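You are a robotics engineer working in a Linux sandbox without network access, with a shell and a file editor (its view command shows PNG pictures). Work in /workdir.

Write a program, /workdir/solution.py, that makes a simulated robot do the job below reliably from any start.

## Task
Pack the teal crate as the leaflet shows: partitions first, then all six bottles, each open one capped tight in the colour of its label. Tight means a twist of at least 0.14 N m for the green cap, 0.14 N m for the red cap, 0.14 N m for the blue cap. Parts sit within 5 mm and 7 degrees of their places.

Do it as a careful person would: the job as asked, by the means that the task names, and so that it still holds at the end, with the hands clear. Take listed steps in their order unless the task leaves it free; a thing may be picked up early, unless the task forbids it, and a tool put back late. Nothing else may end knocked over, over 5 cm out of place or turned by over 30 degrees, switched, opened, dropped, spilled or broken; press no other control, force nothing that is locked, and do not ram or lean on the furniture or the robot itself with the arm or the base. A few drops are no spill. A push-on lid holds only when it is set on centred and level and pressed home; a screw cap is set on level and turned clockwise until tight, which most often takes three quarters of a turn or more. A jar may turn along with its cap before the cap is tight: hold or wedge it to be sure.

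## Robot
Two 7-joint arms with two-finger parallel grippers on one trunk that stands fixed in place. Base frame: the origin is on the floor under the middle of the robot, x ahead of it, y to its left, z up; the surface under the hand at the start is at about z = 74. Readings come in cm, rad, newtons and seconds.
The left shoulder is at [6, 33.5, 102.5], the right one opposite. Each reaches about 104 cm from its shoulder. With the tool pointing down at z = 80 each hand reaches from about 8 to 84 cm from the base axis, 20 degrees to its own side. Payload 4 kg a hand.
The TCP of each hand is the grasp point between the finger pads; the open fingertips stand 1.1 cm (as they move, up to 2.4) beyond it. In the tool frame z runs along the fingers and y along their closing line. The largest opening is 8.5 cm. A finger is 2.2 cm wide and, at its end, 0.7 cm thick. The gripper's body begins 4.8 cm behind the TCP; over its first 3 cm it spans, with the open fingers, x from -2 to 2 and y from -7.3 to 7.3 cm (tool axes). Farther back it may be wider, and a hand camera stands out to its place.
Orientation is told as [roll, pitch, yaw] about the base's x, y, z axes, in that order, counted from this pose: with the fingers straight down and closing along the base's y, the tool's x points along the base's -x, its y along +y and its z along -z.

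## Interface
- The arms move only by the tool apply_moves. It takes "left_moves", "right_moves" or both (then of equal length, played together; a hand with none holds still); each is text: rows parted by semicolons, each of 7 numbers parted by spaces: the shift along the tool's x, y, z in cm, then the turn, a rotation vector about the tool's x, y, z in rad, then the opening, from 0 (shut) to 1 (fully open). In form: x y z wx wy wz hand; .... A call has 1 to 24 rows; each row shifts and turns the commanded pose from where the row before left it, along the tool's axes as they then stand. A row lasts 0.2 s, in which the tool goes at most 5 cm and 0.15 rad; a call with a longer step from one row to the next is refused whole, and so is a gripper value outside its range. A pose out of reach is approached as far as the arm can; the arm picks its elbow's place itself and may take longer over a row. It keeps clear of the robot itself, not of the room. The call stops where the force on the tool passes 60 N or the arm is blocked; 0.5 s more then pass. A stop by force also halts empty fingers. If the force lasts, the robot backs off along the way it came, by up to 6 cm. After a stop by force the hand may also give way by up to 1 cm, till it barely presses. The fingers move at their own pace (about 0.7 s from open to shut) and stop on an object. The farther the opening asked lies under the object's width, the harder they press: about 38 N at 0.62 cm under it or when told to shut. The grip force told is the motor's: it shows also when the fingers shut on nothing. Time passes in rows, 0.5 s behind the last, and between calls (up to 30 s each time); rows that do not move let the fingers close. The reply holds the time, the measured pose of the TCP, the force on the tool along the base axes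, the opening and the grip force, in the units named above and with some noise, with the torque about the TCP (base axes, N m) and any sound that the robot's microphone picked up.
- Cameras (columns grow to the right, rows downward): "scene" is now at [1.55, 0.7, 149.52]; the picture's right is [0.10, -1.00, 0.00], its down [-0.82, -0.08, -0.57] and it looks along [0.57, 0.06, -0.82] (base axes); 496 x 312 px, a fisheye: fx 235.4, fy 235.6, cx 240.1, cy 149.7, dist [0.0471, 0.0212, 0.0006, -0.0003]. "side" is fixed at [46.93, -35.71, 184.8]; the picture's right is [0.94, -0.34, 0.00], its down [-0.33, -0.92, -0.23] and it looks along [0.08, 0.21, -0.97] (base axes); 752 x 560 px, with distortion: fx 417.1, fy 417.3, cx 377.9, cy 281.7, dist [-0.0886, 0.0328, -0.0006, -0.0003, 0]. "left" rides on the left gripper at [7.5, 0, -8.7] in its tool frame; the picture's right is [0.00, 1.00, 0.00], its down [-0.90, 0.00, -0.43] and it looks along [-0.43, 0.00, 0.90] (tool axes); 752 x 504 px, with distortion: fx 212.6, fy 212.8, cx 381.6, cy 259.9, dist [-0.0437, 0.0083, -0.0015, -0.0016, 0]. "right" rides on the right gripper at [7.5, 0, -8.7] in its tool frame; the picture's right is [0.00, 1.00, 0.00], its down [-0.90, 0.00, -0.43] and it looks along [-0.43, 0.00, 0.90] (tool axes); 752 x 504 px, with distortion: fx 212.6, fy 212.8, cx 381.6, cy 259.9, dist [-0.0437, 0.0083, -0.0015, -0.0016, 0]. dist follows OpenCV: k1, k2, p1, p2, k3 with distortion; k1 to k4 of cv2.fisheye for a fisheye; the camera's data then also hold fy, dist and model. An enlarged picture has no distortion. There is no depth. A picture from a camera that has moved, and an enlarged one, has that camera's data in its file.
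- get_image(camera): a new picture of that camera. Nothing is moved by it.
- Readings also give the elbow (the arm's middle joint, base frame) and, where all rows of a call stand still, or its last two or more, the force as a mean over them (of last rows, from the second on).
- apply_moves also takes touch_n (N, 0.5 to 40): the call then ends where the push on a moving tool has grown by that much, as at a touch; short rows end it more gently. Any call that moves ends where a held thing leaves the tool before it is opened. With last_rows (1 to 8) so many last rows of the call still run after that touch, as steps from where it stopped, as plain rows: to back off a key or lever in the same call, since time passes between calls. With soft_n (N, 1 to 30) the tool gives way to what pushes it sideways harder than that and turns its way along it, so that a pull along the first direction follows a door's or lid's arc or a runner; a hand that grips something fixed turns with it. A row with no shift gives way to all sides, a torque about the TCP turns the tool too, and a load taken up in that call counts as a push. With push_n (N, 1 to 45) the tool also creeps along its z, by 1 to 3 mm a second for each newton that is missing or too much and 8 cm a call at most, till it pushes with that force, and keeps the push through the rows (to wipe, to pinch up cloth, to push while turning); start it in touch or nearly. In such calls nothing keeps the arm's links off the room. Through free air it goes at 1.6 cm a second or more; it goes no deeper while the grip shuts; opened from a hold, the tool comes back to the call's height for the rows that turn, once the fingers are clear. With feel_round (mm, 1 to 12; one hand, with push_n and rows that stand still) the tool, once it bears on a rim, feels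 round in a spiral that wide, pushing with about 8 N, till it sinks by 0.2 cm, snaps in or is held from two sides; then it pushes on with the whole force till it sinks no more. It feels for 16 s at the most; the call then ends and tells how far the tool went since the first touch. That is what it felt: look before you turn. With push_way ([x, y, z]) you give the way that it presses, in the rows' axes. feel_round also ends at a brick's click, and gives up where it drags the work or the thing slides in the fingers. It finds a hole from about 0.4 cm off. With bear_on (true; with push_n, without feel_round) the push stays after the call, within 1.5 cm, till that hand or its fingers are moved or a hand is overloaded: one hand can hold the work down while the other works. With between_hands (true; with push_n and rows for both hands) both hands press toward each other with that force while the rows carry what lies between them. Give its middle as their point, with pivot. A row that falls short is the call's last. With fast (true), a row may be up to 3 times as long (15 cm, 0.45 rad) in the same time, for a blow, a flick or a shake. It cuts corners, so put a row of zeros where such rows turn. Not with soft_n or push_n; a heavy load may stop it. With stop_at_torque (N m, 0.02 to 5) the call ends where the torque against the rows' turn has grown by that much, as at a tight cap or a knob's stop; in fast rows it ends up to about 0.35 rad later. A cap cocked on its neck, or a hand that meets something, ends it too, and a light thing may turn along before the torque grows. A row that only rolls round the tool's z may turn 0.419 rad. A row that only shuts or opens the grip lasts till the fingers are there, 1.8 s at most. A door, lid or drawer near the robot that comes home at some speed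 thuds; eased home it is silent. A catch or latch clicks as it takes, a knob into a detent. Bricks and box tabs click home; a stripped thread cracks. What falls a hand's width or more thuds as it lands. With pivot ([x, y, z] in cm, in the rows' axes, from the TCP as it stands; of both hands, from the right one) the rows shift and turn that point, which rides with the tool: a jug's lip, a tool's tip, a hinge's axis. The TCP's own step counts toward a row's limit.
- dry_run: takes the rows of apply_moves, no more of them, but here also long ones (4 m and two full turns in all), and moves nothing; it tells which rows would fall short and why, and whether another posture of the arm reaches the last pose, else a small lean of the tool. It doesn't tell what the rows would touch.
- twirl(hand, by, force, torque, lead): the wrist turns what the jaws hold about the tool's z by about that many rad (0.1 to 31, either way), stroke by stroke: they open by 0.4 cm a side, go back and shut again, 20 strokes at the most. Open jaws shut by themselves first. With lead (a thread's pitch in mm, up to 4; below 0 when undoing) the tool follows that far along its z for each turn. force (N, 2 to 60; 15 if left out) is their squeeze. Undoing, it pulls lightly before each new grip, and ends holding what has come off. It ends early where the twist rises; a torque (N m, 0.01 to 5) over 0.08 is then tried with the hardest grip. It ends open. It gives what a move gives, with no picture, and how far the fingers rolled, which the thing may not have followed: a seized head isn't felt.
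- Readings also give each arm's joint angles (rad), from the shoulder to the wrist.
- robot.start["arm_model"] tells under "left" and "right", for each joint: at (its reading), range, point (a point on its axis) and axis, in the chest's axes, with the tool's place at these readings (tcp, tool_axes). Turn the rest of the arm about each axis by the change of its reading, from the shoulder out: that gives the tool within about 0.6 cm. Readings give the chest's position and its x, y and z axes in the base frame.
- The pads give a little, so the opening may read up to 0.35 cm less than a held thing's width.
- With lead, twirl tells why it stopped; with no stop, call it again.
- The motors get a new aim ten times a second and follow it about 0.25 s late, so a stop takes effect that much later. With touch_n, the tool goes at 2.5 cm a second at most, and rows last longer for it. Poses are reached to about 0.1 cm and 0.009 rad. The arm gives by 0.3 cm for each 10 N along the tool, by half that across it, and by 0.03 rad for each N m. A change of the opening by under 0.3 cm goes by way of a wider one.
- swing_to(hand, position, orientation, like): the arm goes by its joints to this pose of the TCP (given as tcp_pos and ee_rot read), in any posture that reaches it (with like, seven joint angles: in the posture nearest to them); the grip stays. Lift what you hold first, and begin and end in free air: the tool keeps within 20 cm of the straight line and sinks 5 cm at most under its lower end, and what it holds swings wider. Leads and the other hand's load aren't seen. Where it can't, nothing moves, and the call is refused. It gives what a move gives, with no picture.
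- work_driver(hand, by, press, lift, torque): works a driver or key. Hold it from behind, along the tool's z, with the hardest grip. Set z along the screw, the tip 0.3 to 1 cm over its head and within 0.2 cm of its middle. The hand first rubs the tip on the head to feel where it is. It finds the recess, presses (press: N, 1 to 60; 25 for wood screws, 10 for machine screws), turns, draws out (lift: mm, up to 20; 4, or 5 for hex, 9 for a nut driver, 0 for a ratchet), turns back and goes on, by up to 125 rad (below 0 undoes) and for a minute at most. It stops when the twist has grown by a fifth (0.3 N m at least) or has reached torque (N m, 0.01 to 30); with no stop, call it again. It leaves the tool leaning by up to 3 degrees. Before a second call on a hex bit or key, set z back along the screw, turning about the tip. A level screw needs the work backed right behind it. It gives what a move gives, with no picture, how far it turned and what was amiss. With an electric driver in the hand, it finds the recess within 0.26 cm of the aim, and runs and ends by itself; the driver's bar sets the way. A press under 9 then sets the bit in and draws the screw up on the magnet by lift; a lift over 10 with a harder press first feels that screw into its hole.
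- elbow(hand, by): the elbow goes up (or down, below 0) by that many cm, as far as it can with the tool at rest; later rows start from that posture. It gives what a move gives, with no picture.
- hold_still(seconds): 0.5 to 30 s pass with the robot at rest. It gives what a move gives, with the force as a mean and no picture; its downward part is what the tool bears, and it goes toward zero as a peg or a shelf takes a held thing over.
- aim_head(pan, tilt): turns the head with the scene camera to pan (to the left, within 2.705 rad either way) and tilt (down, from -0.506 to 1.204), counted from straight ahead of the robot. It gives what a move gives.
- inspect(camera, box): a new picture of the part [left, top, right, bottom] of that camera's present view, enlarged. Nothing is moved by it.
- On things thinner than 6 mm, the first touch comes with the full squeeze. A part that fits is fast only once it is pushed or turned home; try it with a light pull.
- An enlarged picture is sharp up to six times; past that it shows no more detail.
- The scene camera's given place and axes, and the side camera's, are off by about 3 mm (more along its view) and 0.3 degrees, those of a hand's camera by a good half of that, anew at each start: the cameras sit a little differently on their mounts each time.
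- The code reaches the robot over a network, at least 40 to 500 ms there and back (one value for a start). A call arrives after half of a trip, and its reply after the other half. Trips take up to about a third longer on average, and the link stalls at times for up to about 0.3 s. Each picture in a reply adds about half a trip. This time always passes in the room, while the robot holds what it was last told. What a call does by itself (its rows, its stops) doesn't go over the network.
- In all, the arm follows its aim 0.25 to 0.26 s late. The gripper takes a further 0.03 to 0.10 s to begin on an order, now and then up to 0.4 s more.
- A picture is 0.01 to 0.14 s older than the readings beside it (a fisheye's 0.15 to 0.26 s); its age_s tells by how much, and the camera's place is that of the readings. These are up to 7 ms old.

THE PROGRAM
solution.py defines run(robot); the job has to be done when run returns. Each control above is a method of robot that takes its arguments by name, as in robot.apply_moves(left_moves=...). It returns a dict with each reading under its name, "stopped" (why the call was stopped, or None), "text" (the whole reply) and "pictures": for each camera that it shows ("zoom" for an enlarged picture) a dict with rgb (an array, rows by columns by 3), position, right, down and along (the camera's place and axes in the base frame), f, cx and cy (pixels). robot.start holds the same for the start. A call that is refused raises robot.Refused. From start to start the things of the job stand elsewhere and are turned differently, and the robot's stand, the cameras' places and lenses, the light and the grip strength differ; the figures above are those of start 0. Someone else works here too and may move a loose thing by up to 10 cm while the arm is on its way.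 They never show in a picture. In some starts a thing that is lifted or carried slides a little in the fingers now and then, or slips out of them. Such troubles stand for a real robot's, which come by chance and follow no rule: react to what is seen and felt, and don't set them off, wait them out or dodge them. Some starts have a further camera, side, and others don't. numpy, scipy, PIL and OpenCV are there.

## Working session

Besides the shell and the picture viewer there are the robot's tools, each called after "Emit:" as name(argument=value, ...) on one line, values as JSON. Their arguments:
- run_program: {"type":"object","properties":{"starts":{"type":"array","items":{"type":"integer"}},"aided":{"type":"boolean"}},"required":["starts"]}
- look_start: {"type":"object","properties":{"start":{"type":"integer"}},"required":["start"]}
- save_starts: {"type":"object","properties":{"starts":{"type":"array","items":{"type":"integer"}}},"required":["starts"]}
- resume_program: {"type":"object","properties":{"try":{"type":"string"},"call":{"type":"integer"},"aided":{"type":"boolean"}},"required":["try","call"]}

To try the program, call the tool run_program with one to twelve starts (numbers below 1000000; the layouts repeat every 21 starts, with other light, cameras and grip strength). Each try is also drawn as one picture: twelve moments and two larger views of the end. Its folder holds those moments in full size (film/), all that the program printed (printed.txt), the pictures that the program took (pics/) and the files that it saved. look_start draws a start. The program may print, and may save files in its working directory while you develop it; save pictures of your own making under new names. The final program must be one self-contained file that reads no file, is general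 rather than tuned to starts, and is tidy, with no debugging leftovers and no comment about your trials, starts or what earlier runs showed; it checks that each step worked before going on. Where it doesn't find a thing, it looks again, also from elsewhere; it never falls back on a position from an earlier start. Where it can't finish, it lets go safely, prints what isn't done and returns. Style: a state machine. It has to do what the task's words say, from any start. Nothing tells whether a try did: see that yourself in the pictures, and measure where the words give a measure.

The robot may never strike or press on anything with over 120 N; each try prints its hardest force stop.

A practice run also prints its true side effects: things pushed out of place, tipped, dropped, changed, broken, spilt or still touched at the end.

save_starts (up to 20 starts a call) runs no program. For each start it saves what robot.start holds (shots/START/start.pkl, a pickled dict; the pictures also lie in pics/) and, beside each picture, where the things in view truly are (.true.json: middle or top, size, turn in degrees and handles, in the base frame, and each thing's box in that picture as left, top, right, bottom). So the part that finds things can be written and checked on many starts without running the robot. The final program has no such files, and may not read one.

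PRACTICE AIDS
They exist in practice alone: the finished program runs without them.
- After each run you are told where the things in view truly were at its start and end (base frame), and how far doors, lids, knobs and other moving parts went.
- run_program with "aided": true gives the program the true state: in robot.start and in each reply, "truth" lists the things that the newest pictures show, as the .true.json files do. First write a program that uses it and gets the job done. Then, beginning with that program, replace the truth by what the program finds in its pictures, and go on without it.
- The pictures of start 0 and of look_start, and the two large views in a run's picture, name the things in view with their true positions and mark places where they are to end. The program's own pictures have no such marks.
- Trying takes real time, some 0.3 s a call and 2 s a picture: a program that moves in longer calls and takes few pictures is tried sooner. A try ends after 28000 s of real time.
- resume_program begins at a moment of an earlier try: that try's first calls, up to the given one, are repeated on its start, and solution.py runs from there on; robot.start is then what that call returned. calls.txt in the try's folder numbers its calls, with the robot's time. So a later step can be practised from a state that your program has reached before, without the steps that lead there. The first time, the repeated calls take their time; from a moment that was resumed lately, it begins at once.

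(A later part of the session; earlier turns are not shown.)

```bash
cd /workdir && ls -la . src dev runs && cat src/1_model.py
```

```text
.:
total 92
drwxr-xr-x  9 agent agent  4096 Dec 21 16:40 .
drwxr-xr-x 22 root  root   4096 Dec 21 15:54 ..
drwxr-xr-x  2 agent agent  4096 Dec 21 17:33 dev
drwxr-xr-x  2 agent agent  4096 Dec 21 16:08 pics
drwxr-xr-x 18 agent agent  4096 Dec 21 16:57 runs
drwxr-xr-x 33 agent agent  4096 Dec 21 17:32 shots
-rw-r--r--  1 agent agent 50532 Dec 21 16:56 solution.py
drwxr-xr-x  2 agent agent  4096 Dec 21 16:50 src
drwxr-xr-x  3 agent agent  4096 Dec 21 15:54 start0
drwxr-xr-x  2 agent agent  4096 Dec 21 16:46 tmp
-rw-r--r--  1 agent agent   695 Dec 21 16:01 truth.py

dev:
total 60
drwxr-xr-x 2 agent agent 4096 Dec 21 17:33 .
drwxr-xr-x 9 agent agent 4096 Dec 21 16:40 ..
-rw-r--r-- 1 agent agent 5271 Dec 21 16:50 aided_eyes.py
-rw-r--r-- 1 agent agent 4193 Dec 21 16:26 base0.py
-rw-r--r-- 1 agent agent 3508 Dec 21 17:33 colstat.py
-rw-r--r-- 1 agent agent 2361 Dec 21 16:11 kin_test.py
-rw-r--r-- 1 agent agent  730 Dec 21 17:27 logs.py
-rw-r--r-- 1 agent agent  640 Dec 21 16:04 mont.py
-rw-r--r-- 1 agent agent  859 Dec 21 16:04 rect.py
-rw-r--r-- 1 agent agent 1798 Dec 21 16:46 t2.py
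-rw-r--r-- 1 agent agent  614 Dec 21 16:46 t3.py
-rw-r--r-- 1 agent agent  560 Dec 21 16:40 t_kin.py
-rw-r--r-- 1 agent agent 2339 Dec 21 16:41 t_plan.py

runs:
total 72
drwxr-xr-x 18 agent agent 4096 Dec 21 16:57 .
drwxr-xr-x  9 agent agent 4096 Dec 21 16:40 ..
drwxr-xr-x  4 agent agent 4096 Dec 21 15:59 002_start0
drwxr-xr-x  3 agent agent 4096 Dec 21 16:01 003_start3
drwxr-xr-x  4 agent agent 4096 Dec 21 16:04 004_start0
drwxr-xr-x  4 agent agent 4096 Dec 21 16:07 005_start0
drwxr-xr-x  4 agent agent 4096 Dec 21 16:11 006_start0
drwxr-xr-x  4 agent agent 4096 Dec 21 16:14 007_start7
drwxr-xr-x  4 agent agent 4096 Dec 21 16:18 008_start7
drwxr-xr-x  4 agent agent 4096 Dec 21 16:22 009_start7
drwxr-xr-x  3 agent agent 4096 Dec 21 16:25 010_start7
drwxr-xr-x  4 agent agent 4096 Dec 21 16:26 011_start7
drwxr-xr-x  4 agent agent 4096 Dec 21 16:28 012_start7
drwxr-xr-x  4 agent agent 4096 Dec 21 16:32 013_start7
drwxr-xr-x  4 agent agent 4096 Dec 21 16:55 014_start0
drwxr-xr-x  4 agent agent 4096 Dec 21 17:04 015_start0
drwxr-xr-x  4 agent agent 4096 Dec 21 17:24 015_start1
drwxr-xr-x  4 agent agent 4096 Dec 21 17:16 015_start2

src:
total 64
drwxr-xr-x 2 agent agent  4096 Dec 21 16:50 .
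drwxr-xr-x 9 agent agent  4096 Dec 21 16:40 ..
-rw-r--r-- 1 agent agent  8321 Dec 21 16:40 1_model.py
-rw-r--r-- 1 agent agent  9483 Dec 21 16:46 2_arm.py
-rw-r--r-- 1 agent agent 10470 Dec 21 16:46 4_plan.py
-rw-r--r-- 1 agent agent 16987 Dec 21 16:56 5_job.py
"""Packs the teal sauce crate as its leaflet shows: partitions, capped bottles, open bottles, caps.

Lengths are in cm, angles in rad. A pose is (x, y, z, roll, pitch, yaw) in the base frame; a frame is its
4 x 4 matrix. A thing's frame lies in the middle of its foot. A hand's frame lies in its TCP, with x pointing
away from its camera, y along the closing line and z up towards the wrist.
"""
import itertools
from dataclasses import dataclass, field

import cv2
import numpy as np
from scipy.spatial.transform import Rotation

TABLE = 74.0
CLEAR = TABLE + 16.2            # whatever is above this passes over every bottle, also those in the crate
CRATE_FLOOR, CRATE_RIM = 0.5, 6.8
PITCH = 5.4                     # from one cell of the crate to the next
PLATE_HEIGHT, PLATE_THICKNESS = 6.0, 0.3
GROOVE_FLOOR, GROOVES = 0.6, (-3.8, 0.0, 3.8)
CAP_RADIUS, CAP_HEIGHT = 1.6, 1.6
CAP_LOOSE, CAP_HOME = 13.0, 12.7        # height of a cap's foot on its bottle, set on and screwed down
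FULL_OPENING = 8.5
TURN = 2 * np.pi

# Name, colour of the contents, colour of label and cap, cell (column, row), whether it comes capped.
BOTTLES = (
    ("ketchup", "dark red", "white", (-1, 1), True),
    ("fish sauce", "brown", "yellow", (0, 1), True),
    ("chilli sauce", "orange", "black", (1, 1), True),
    ("vinegar", "cream", "green", (-1, -1), False),
    ("soy sauce", "black", "red", (0, -1), False),
    ("cooking oil", "gold", "blue", (1, -1), False),
)


# ---------------------------------------------------------------------------------------------- geometry

def frame(pose):
    pose = np.asarray(pose, float)
    flat = pose.reshape(-1, 6)
    result = np.tile(np.eye(4), (len(flat), 1, 1))
    result[:, :3, :3] = Rotation.from_euler("xyz", flat[:, 3:]).as_matrix()
    result[:, :3, 3] = flat[:, :3]
    return result.reshape(pose.shape[:-1] + (4, 4))


def at(x=0.0, y=0.0, z=0.0, roll=0.0, pitch=0.0, yaw=0.0):
    """Frames from pose parts, which may be arrays."""
    return frame(np.stack(np.broadcast_arrays(x, y, z, roll, pitch, yaw), -1))


def pose_of(frames):
    angles = Rotation.from_matrix(frames[..., :3, :3].reshape(-1, 3, 3)).as_euler("xyz")
    return np.concatenate([frames[..., :3, 3], angles.reshape(frames.shape[:-2] + (3,))], -1)


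def carried(frames, points):
    """Points given in the frames' axes, in the axes that the frames are given in."""
    return points @ np.swapaxes(frames[..., :3, :3], -1, -2) + frames[..., None, :3, 3]


def lifted(poses, rise):
    result = np.array(poses, float)
    result[..., 2] += rise
    return result


def wrapped(angle):
    return (angle + np.pi) % TURN - np.pi


def norm(vectors):
    return np.linalg.norm(vectors, axis=-1)


def ring(radius, z, count=12):
    angles = np.arange(count) * TURN / count
    return np.stack([radius * np.cos(angles), radius * np.sin(angles), np.full(count, z)], 1)


def grid(*axes):
    return np.array(list(itertools.product(*axes)), float)


def outline(half_x, half_y, z, spacing=0.7):
    xs, ys = (np.linspace(-half, half, int(2 * half / spacing) + 2) for half in (half_x, half_y))
    return np.vstack([grid(xs, (-half_y, half_y), [z]), grid((-half_x, half_x), ys, [z])])


def fingertips(opening):
    """How far the fingertips stand beyond the TCP; the fingers swing on an arc."""
    return np.sqrt(5.75 ** 2 - (opening / 2 - 0.57) ** 2) - 3.3


def hand_boxes(opening):
    """The half of a hand with y > 0 as boxes, each with its span in x, y and z."""
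    pad, tip = opening / 2, -fingertips(opening)
    return np.array([
        [(-1.1, 1.1), (pad, pad + 0.75), (tip, tip + 0.6)],
        [(-1.1, 1.1), (pad, pad + 1.3), (tip + 0.6, tip + 3.75)],
        [(-2.0, 2.0), (pad, min(pad + 3.5, 7.3)), (tip + 3.7, 4.8)],
        [(-2.2, 2.2), (0.0, 6.3 + pad / 4), (4.8, 7.8)],
        [(-4.4, 5.7), (0.0, 4.6), (7.8, 35.0)],
        [(-9.7, -3.7), (0.0, 2.2), (8.3, 11.7)],
        [(-7.5, 0.0), (0.0, 4.6), (15.0, 18.5)],
    ])


def hand_skin(opening, spacing=1.0):
    """Points along the edges of a hand's boxes."""
    points = []
    for box in hand_boxes(opening):
        for axis, (low, high) in enumerate(box):
            spans = list(box)
            spans[axis] = np.linspace(low, high, int((high - low) / spacing) + 2)
            points.append(grid(*spans))
    points = np.vstack(points)
    return np.vstack([points, points * (1, -1, 1)])


def clearance(poses, opening, obstacles):
    """The gap between a hand at each of the poses and the nearest obstacle point or the table."""
    frames, boxes = frame(poses), hand_boxes(opening)
    corners = hand_skin(opening, spacing=100)
    gaps = carried(frames, corners)[..., 2].min(-1) - TABLE + 0.5
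    for index, inverse in enumerate(np.linalg.inv(frames)):
        local = carried(inverse, obstacles)
        local = local[(norm(local[:, :2]) < 12) & (local[:, 2] > -4.5)]
        if len(local):
            local[:, 1] = abs(local[:, 1])
            outside = abs(local[:, None] - boxes.mean(2)) - np.ptp(boxes, axis=2) / 2
            gap = norm(np.maximum(outside, 0)) + np.minimum(outside.max(2), 0)
            gaps[index] = min(gaps[index], gap.min())
    return gaps


# ------------------------------------------------------------------------------------------------ things

@dataclass(eq=False)
class Thing:
    name: str
    kind: str                   # crate, holder, plate, bottle or cap
    colour: str                 # of a bottle: that of its label
    contents: str = ""
    length: float = 0.0
    capped: bool = False
    seat: np.ndarray = None     # its place in the crate's frame
    bottle: "Thing" = None      # the bottle that a cap belongs on
    frame: np.ndarray = None    # where it was last seen
    packed: bool = False
    tight: bool = False
    failures: list = field(default_factory=list)

    @property
    def position(self):
        return self.frame[:3, 3]

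    @property
    def height(self):
        return {"crate": CRATE_RIM, "holder": 2.0, "plate": PLATE_HEIGHT, "bottle": 14.3, "cap": CAP_HEIGHT}[self.kind]

    @property
    def width(self):
        """What the gripper reads when it holds the thing."""
        if self.kind == "plate":
            return PLATE_THICKNESS
        return 2.5 if self.kind == "bottle" and not self.capped else 3.15

    def skin(self):
        """Points on the thing that a hand has to stay clear of."""
        if self.kind == "crate":
            points = [outline(8.25, 5.7, z) for z in (CRATE_RIM, 3.5)] + [
                outline(7.95, 5.25, CRATE_RIM), grid((-9.5, 9.5), np.linspace(-3.6, 3.6, 9), [6.2]),
                grid((-3.2, -2.2, 2.2, 3.2), (-4.65, 4.65), [6.1]), grid((-7.35, 7.35), (-0.5, 0.5), [6.1])]
        elif self.kind == "holder":
            points = [grid(np.linspace(-8.5, 8.5, 18), np.linspace(-5.5, 5.5, 12), [2.0])]
        elif self.kind == "plate":
            points = [outline(self.length / 2, PLATE_THICKNESS / 2, z, 0.5) for z in (PLATE_HEIGHT, 4.5)]
        elif self.kind == "cap":
            points = [ring(radius, z) for radius, z in ((0.7, 1.6), (1.6, 1.6), (1.6, 0.8), (1.6, 0.0))]
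        else:
            neck = ((0.7, 14.3), (1.6, 14.3), (1.6, 12.7)) if self.capped else ((1.3, 14.0), (1.5, 12.4))
            body = ((1.4, 11.0), (1.8, 10.0), (2.1, 9.0), (2.3, 7.8), (2.3, 5.2), (2.3, 2.6))
            points = [ring(radius, z) for radius, z in neck + body]
        return carried(self.frame, np.vstack(points))


def parts_list():
    """The partitions, bottles and caps, in the leaflet's order."""
    plates = [Thing("long partition", "plate", "tan", length=15.6, seat=at(z=CRATE_FLOOR))] + [
        Thing(f"{which} short partition", "plate", "tan", length=10.2,
              seat=at(x=side * PITCH / 2, z=CRATE_FLOOR, yaw=np.pi / 2))
        for which, side in (("first", -1), ("second", 1))]
    bottles = [Thing(f"{name} bottle", "bottle", label, contents, capped=capped,
                     seat=at(column * PITCH, row * PITCH / 2, CRATE_FLOOR))
               for name, contents, label, (column, row), capped in BOTTLES]
    caps = [Thing(f"{bottle.colour} cap", "cap", bottle.colour, bottle=bottle, seat=bottle.seat @ at(z=CAP_HOME))
            for bottle in bottles if not bottle.capped]
    return plates + bottles + caps


class Trouble(Exception):
    """A step did not work out."""
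```

```bash
cd /workdir && cat src/2_arm.py
```

```text
# -------------------------------------------------------------------------------------------------- arms

class Arm:
    """One arm: its readings, its moves, and a model of its joints to rehearse moves with."""

    TO_TOOL = np.array([-1.0, 1.0, -1.0])       # from the hand's axes to those of the rows
    UPRIGHT = np.array([0.0, 0.5, 0.0, 1.3, 0.0, np.pi - 1.8, 0.0])
    WRIST = 30.95                               # from the TCP to the wrist

    def __init__(self, robot, name, readings):
        self.robot, self.name, self.readings = robot, name, readings
        self.side = 1 if name == "left" else -1
        model = readings["arm_model"][name]
        chest = np.eye(4)
        chest[:3, :3], chest[:3, 3] = np.transpose(readings["chest axes"]), readings["chest position"]
        self.zero, self.limits = np.array(model["at"]), np.array(model["range"])
        self.points = carried(chest, np.array(model["point"]))
        self.axes = np.array(model["axis"]) @ chest[:3, :3].T
        self.axes /= norm(self.axes)[:, None]
        self.end = np.eye(4)
        self.end[:3, :3], self.end[:3, 3] = np.transpose(model["tool_axes"]) * self.TO_TOOL, model["tcp"]
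        self.end = chest @ self.end
        self.shoulder = self.points[1]
        self.aim = self.unwound(self.reading("tcp_pos", "ee_rot"), self.joints)
        self.opening = FULL_OPENING
        self.rest = self.unwound([40.0, 44.0 * self.side, TABLE + 36, 0.0, 0.0, -1.0 * self.side])
        self.rest_joints = self.rehearse(self.rest[None, None])[0][0, 0]

    # Readings

    def reading(self, *names):
        return np.hstack([self.readings[f"{self.name}_{name}"] for name in names])

    @property
    def joints(self):
        return self.reading("joint angles")

    @property
    def width(self):
        return self.reading("grip_width")[0]

    @property
    def pose(self):
        return self.near_aim(self.reading("tcp_pos", "ee_rot"))

    def near_aim(self, pose):
        """The same pose with its yaw within half a turn of the present aim."""
        return np.append(pose[:5], self.aim[5] + wrapped(pose[5] - self.aim[5]))

    def unwound(self, poses, joints=None):
        """The same poses with the yaw that keeps the last joint within its range, or that goes with its angle."""
        poses = np.array(poses, float)
        out = poses[..., :3] - self.shoulder
        middle = np.arctan2(out[..., 1], out[..., 0]) + np.pi - (0 if joints is None else self.side * joints[6])
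        poses[..., 5] = middle + wrapped(poses[..., 5] - middle)
        return poses

    # Model

    def chain(self, joints):
        """For each set of joint angles: the hand's frame, and a point on each joint's axis and its direction."""
        total = np.tile(np.eye(4), (len(joints), 1, 1))
        points, axes = np.empty((2, len(joints), 7, 3))
        for index, (point, axis) in enumerate(zip(self.points, self.axes)):
            points[:, index], axes[:, index] = total[:, :3, :3] @ point + total[:, :3, 3], total[:, :3, :3] @ axis
            step = np.tile(np.eye(4), (len(joints), 1, 1))
            step[:, :3, :3] = Rotation.from_rotvec(np.outer(joints[:, index] - self.zero[index], axis)).as_matrix()
            step[:, :3, 3] = point - step[:, :3, :3] @ point
            total = total @ step
        return total @ self.end, points, axes

    def follow(self, joints, goals):
        """One step of least joint motion towards the goal frames, and how far off they were."""
        hand, points, axes = self.chain(joints)
        jacobian = np.concatenate([np.cross(axes, hand[:, None, :3, 3] - points) / 100, axes], 2)
        turn = Rotation.from_matrix(goals[:, :3, :3] @ np.swapaxes(hand[:, :3, :3], 1, 2)).as_rotvec()
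        error = np.hstack([(goals[:, :3, 3] - hand[:, :3, 3]) / 100, turn])
        weights = np.linalg.solve(np.swapaxes(jacobian, 1, 2) @ jacobian + 3e-5 * np.eye(6), error[..., None])
        return joints + np.clip((jacobian @ weights)[..., 0], -0.5, 0.5), 100 * norm(error)

    def rehearse(self, routes, joints=None):
        """Plays routes of poses through, from the given joint angles or else from an elbow-up posture.

        Returns the joint angles at each pose and each route's strain, infinite where the arm cannot follow.
        """
        count = len(routes)
        from_upright = joints is None
        joints = np.tile(self.UPRIGHT if from_upright else joints, (count, 1))
        last = self.unwound(pose_of(self.chain(joints[:1])[0]), joints[0])
        postures, room = [], np.full((count, 7), np.inf)
        for goal in np.swapaxes(routes, 0, 1):
            way = goal - last
            steps = int(max(norm(way[:, :3]).max() / 7, abs(way[:, 3:]).max() / 0.35)) + 1
            for share in np.append(np.arange(1, steps + 1) / steps, [1, 1]):
                goals = frame(last + share * way)
                joints, miss = self.follow(self.follow(joints, goals)[0], goals)
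                if postures or (not from_upright and share > 0.3) or share == 1:
                    room = np.minimum(room, np.minimum(joints - self.limits[:, 0], self.limits[:, 1] - joints))
            room[miss > 0.1] = 0
            postures.append(joints)
            last = goal
        strain = 12 * (np.maximum(0.5 - room, 0) ** 2).sum(1)
        return np.stack(postures, 1), np.where(room.min(1) > 0.13, strain, np.inf)

    def eased(self, poses, reach=70.5):
        """The poses, tipped outwards about the TCP as far as it takes to bring the wrist within reach."""
        frames = frame(poses)
        out = frames[..., :3, 3] - self.shoulder
        axis = np.cross(out, (0, 0, 1))
        axis /= norm(axis)[..., None]
        for _ in range(40):
            too_far = norm(out + self.WRIST * frames[..., :3, 2]) > reach
            if not too_far.any():
                break
            tip = Rotation.from_rotvec((0.02 * too_far[..., None] * axis).reshape(-1, 3)).as_matrix()
            frames[..., :3, :3] = tip.reshape(frames.shape[:-2] + (3, 3)) @ frames[..., :3, :3]
        result = pose_of(frames)
        result[..., 5] = poses[..., 5] + wrapped(result[..., 5] - poses[..., 5])
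        return result

    # Moves

    def call(self, control, **arguments):
        reply = getattr(self.robot, control)(**arguments)
        self.readings.update(reply)
        return reply

    def move(self, *poses, pace=2.5, spin=0.13, opening=None, **options):
        """Goes through the poses by so many cm and rad a row (pace may be one for each). Tells why it stopped."""
        path = [self.aim]
        for pose, step in zip(poses, np.broadcast_to(pace, len(poses))):
            way = pose - path[-1]
            count = int(max(norm(way[:3]) / step, norm(way[3:]) / spin)) + 1
            path += list(path[-1] + np.outer(np.arange(1, count + 1) / count, way))
        if opening is not None:
            self.opening = opening
        frames = frame(path)
        steps = np.linalg.inv(frames[:-1]) @ frames[1:]
        rows = np.column_stack([steps[:, :3, 3] * self.TO_TOOL,
                                Rotation.from_matrix(steps[:, :3, :3]).as_rotvec() * self.TO_TOOL,
                                np.full(len(steps), self.opening / FULL_OPENING)])
        for first in range(0, len(rows), 24):
            text = ";".join(" ".join(f"{value:.5f}" for value in row) for row in rows[first:first + 24])
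            stopped = self.call("apply_moves", **{f"{self.name}_moves": text}, **options)["stopped"]
            self.aim = path[min(first + 24, len(rows))]
            if stopped:
                self.resync(path[first:first + 25])
                return stopped
        if "push_n" in options or norm((self.pose - self.aim)[:3]) > 0.6:
            self.aim = self.pose
        return None

    def resync(self, path):
        """Takes the measured pose, which lies somewhere on the path, as the aim."""
        self.aim = min(path, key=lambda pose: abs(wrapped(pose[5] - self.pose[5])))
        self.aim = self.pose

    def go(self, *poses, **options):
        """A move through free air that has to arrive."""
        stopped = self.move(*poses, **options)
        if stopped or norm((self.pose - poses[-1])[:3]) > 1.0:
            raise Trouble(f"the {self.name} hand did not get through: {stopped or 'out of reach'}")

    def settle(self, pose, tolerance=0.05):
        """Goes to the pose and takes out what error is left."""
        self.go(pose, pace=1.0)
        for _ in range(3):
            self.wait()
            error = pose - self.pose
            if norm(error[:3]) + 5 * norm(error[3:]) < 2 * tolerance:
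                break
            self.move(self.aim + 0.8 * error)
            self.aim = np.array(pose)

    def grip(self, opening):
        return self.move(self.aim, opening=opening)

    def wait(self, seconds=0.5):
        self.call("hold_still", seconds=seconds)

    def swing(self, pose, joints):
        """Goes by the joints into the given posture."""
        try:
            self.call("swing_to", hand=self.name, position=pose[:3].tolist(),
                      orientation=wrapped(pose[3:]).tolist(), like=joints.tolist())
        except self.robot.Refused as refusal:
            raise Trouble(f"the {self.name} arm cannot swing there: {refusal}")
        self.aim = self.unwound(pose, self.joints)
        if norm((self.pose - self.aim)[:3]) > 1.0:
            self.aim = self.unwound(self.pose, self.joints)
            raise Trouble(f"the {self.name} arm did not end its swing")
```

```bash
cd /workdir && cat src/4_plan.py
```

```text
# ---------------------------------------------------------------------------------------------- planning

YAWS = np.arange(24) * TURN / 24
WIDE = {"plate": 2.6, "bottle": 6.0, "cap": 5.4}        # opening with which a thing is approached
SLACK = 0.75                                            # how much wider than a thing the fingers let go of it
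SHOULDER_WIDTH, SHOULDER_HEIGHT = 3.45, 11.14           # where a bottle is held against the twist of its cap


def holds_of(thing):
    """Ways to hold a thing, as frames of the hand in the thing's frame, and what speaks against each."""
    tips = fingertips(thing.width)
    if thing.kind == "plate":
        offsets = (0.0,) if thing.length > 3 * PITCH - 1 else (-PITCH / 2, PITCH / 2)
        offset, lean = grid(offsets, np.radians((0, -15, 15, -28, 28, -40, 40))).T
        pinch = at(x=offset, z=PLATE_HEIGHT - 1.4 + 1.2 * lean ** 2, pitch=-lean)
    elif thing.kind == "bottle":
        lean = np.radians((0, 10, 18, 26, 34, 42, 50))
        pinch = at(z=12.9 + 0.9 * lean, pitch=-lean)
    else:
        lean = np.radians((0, -8, 8, -16, 16, -24, 24, -32))
        pinch = at(z=0.3 + 1.1 * np.sin(abs(lean)) + 0.8 * np.cos(lean), pitch=-lean)
    return pinch @ at(z=tips - 0.8), 4 * lean ** 2 + 0.5 * abs(lean)


def stands_of(thing, base, may_tip):
    """The frames that are as good as the given one for the thing, and what speaks against each."""
    if thing.kind != "plate":
        return at(*base[:3, 3], yaw=YAWS), np.zeros(len(YAWS))
    yaw, tip = grid((0, np.pi), (0, -0.05, 0.05, -0.1, 0.1, -0.15, 0.15, -0.2, 0.2) if may_tip else [0]).T
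    return base @ at(z=0.7, roll=tip, yaw=yaw) @ at(z=-0.7), 60 * tip ** 2 + 80 * np.maximum(abs(tip) - 0.1, 0)


def crowding(poses, opening, obstacles):
    gaps = clearance(poses, opening, obstacles)
    return np.where(gaps > 0, 4 * np.maximum(1 - gaps, 0) ** 2, np.inf)


def descents(arm, thing, stands, holds, rise):
    """For each stand and hold: the hand's pose high above the stand, a given rise above it, and at it."""
    low = arm.unwound(pose_of(stands @ holds).reshape(-1, 6))
    near = low.copy()
    near[:, :3] += rise * np.broadcast_to(stands, (stands @ holds).shape)[..., :3, 2].reshape(-1, 3)
    high = lifted(low, CLEAR - stands[..., 2, 3].mean())
    return np.stack([high if thing.kind == "bottle" else arm.eased(high), near, low], 1)


def rate_descents(arm, routes, opening, obstacles, joints=None):
    postures, cost = arm.rehearse(routes, joints)
    possible = np.isfinite(cost)
    if possible.any():
        cost[possible] += crowding(routes[possible, -1], opening, obstacles)
    return postures, cost


def pick_routes(arm, thing, stands, holds):
    routes = descents(arm, thing, stands, holds, rise=4.2)
    if thing.kind == "plate":
        routes[:, 1] = arm.eased(routes[:, 1], reach=72.0)
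    return routes


def place_routes(arm, thing, seats, holds):
    return descents(arm, thing, seats, holds, rise=entry_height(thing) + 0.6)


def entry_height(thing):
    """How far above its seat a thing comes into the crate or onto its bottle."""
    return 14.0 - CAP_HOME if thing.kind == "cap" else CRATE_RIM - CRATE_FLOOR


def strokes(yaws, cost, limit=3.0):
    """For poses round a cap: how many steps a hand can turn clockwise from each, and their mean cost."""
    order = np.argsort(yaws)
    steps, total = np.zeros(len(yaws), int), np.array(cost)
    for before, index in zip(order, order[1:]):
        if max(cost[before], cost[index]) < cost.min() + limit:
            steps[index], total[index] = steps[before] + 1, total[before] + cost[index]
    return steps, total / (steps + 1)


def rate_places(arm, thing, routes, obstacles, joints=None):
    """The cost of each route to a seat, for one hold; a cap also needs room to be turned."""
    cost = rate_descents(arm, routes, thing.width + SLACK, obstacles, joints)[1]
    if thing.kind == "cap":
        for part in np.split(np.arange(len(routes)), len(routes) // len(YAWS)):
            steps, mean = strokes(routes[part, -1, 5], cost[part])
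            cost[part] = np.where(steps >= 3, mean + 8 / np.maximum(steps, 1), np.inf)
    return cost


@dataclass
class Transfer:
    cost: float
    arm: Arm
    hold: np.ndarray            # the hand in the frame of the thing
    route: np.ndarray           # poses high above the thing, just above it, and round it
    joints: np.ndarray          # the posture at the first of them


def plan_transfer(arms, thing, seat, obstacles):
    """The best hand and grasp to bring a thing from where it is to the seat, or None."""
    holds, hold_cost = holds_of(thing)
    stands, stand_cost = stands_of(thing, thing.frame, may_tip=True)
    seats = stands_of(thing, seat, may_tip=False)[0]
    plans = []
    for arm in arms:
        picks = pick_routes(arm, thing, stands[None], holds[:, None])
        pick_cost = rate_descents(arm, picks, WIDE[thing.kind], obstacles)[1].reshape(len(holds), -1) + stand_cost
        if np.isinf(pick_cost).all():
            continue
        places = place_routes(arm, thing, seats[None], holds[:, None])
        place_cost = rate_places(arm, thing, places, obstacles).reshape(len(holds), -1)
        picks, places = picks.reshape(len(holds), -1, 3, 6), places.reshape(len(holds), -1, 3, 6)
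        total = (hold_cost[:, None, None] + pick_cost[:, :, None] + place_cost[:, None]
                 + 0.08 * abs(picks[:, :, None, 2, 5] - places[:, None, :, 2, 5]))
        hold, stand, place = np.unravel_index(np.argsort(total, axis=None)[:60], total.shape)
        postures, strain = arm.rehearse(np.hstack([picks[hold, stand][:, (0, 1, 2, 1, 0)], places[hold, place]]))
        cost = total[hold, stand, place] + strain
        best = cost.argmin()
        plans.append(Transfer(cost[best], arm, holds[hold[best]], picks[hold[best], stand[best]], postures[best, 0]))
    return min((plan for plan in plans if np.isfinite(plan.cost)), key=lambda plan: plan.cost, default=None)


def plan_delivery(arm, thing, hold, seat, obstacles):
    """The best route, from where the arm is now, to set the thing in its hand on the seat."""
    routes = place_routes(arm, thing, stands_of(thing, seat, may_tip=False)[0], hold)
    cost = rate_places(arm, thing, routes, obstacles, arm.joints) + 0.08 * abs(routes[:, 2, 5] - arm.aim[5])
    return routes[cost.argmin()] if np.isfinite(cost.min()) else None


def about_axis(pose, point, angles):
    """The pose turned by each of the angles about the upright axis through the point."""
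    angles = np.asarray(angles, float)
    result = pose_of(at(*point, yaw=angles) @ at(*-np.asarray(point)) @ frame(pose))
    result[..., 5] = pose[5] + angles
    return result


def links(arm, joints):
    """Points along the arm from its shoulder to its gripper, for each set of joint angles."""
    points = arm.chain(joints.reshape(-1, 7))[1][:, (1, 3, 5, 6)]
    points = [points[:, :-1] + share * np.diff(points, axis=1) for share in np.linspace(0, 1, 6)]
    return np.concatenate(points, 1).reshape(joints.shape[:-1] + (-1, 3))


def closeness(candidates, other):
    """What speaks against each set of link points for being near those of the other arm."""
    apart = norm(candidates[:, :, None] - other).min((1, 2))
    return np.where(apart > 12, 0.1 * np.maximum(17 - apart, 0) ** 2, np.inf)


@dataclass
class Tightening:
    cost: float
    holder: Arm
    holder_route: np.ndarray    # poses high beside the bottle, beside it, and round its shoulder
    holder_joints: np.ndarray
    turner: Arm
    turner_route: np.ndarray    # poses high above the cap, just above it, and round it where a stroke begins
    turner_joints: np.ndarray
    stroke: float


def side_routes(arm, foot, outwards):
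    """Routes that take a bottle in the crate by its shoulder from outside, and what speaks against each."""
    skew, lean, upturned = grid((0, -0.2, 0.2, -0.5, 0.5, -0.85, 0.85, -1.2, 1.2), np.radians((82, 75)), (0, 1)).T
    heading = np.arctan2(-outwards[1], -outwards[0]) + skew
    back = -4.5 * np.column_stack([np.cos(heading), np.sin(heading), np.zeros((len(heading), 4))])
    low = arm.unwound(pose_of(at(*foot[:2], foot[2] + SHOULDER_HEIGHT, pitch=lean * (2 * upturned - 1),
                                 yaw=heading + np.pi * upturned) @ at(z=1.8)))
    high = lifted(low + back, 11)
    high[:, 4] *= 0.6
    from_behind = 20 * np.maximum(-np.cos(heading) - 0.2, 0)
    return np.stack([high, low + back, low], 1), abs(skew) + upturned + from_behind


def plan_tightening(arms, cap, foot, outwards, obstacles):
    """The best way for one hand to hold the bottle at the foot from the side while the other turns its cap."""
    holds, hold_cost = holds_of(cap)
    plans = []
    for holder, turner in itertools.permutations(arms):
        sides, side_cost = side_routes(holder, foot, outwards)
        side_postures, strain = rate_descents(holder, sides, SHOULDER_WIDTH + 1.0, obstacles)
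        side_links = links(holder, side_postures)
        side_cost += strain + closeness(side_links.reshape(len(sides), -1, 3), links(turner, turner.rest_joints))
        tops = pick_routes(turner, cap, at(*foot[:2], foot[2] + CAP_HOME + 0.2, yaw=YAWS)[None], holds[:, None])
        top_postures, top_cost = rate_descents(turner, tops, cap.width + SLACK, obstacles)
        top_cost += np.repeat(hold_cost, len(YAWS))
        possible = np.isfinite(top_cost)
        for side in np.argsort(side_cost)[:4]:
            if np.isinf(side_cost[side]) or not possible.any():
                break
            hand = carried(frame(sides[side, 2]), hand_skin(SHOULDER_WIDTH))
            cost = top_cost + closeness(links(turner, top_postures[:, 2]), side_links[side, 2])
            cost[possible] += crowding(tops[possible, 2], cap.width + SLACK, hand)
            for part, steps in itertools.product(np.split(np.arange(len(tops)), len(holds)), (2, 3, 4)):
                order = part[np.argsort(tops[part, 2, 5])]
                worst = np.lib.stride_tricks.sliding_window_view(cost[order], steps + 1).max(1)
                top = order[worst.argmin() + steps]
                plans.append(Tightening(side_cost[side] + worst.min() + 3 / steps,
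                                        holder, sides[side], side_postures[side, 0],
                                        turner, tops[top], top_postures[top, 0], steps * YAWS[1]))
    return min((plan for plan in plans if np.isfinite(plan.cost)), key=lambda plan: plan.cost, default=None)
```

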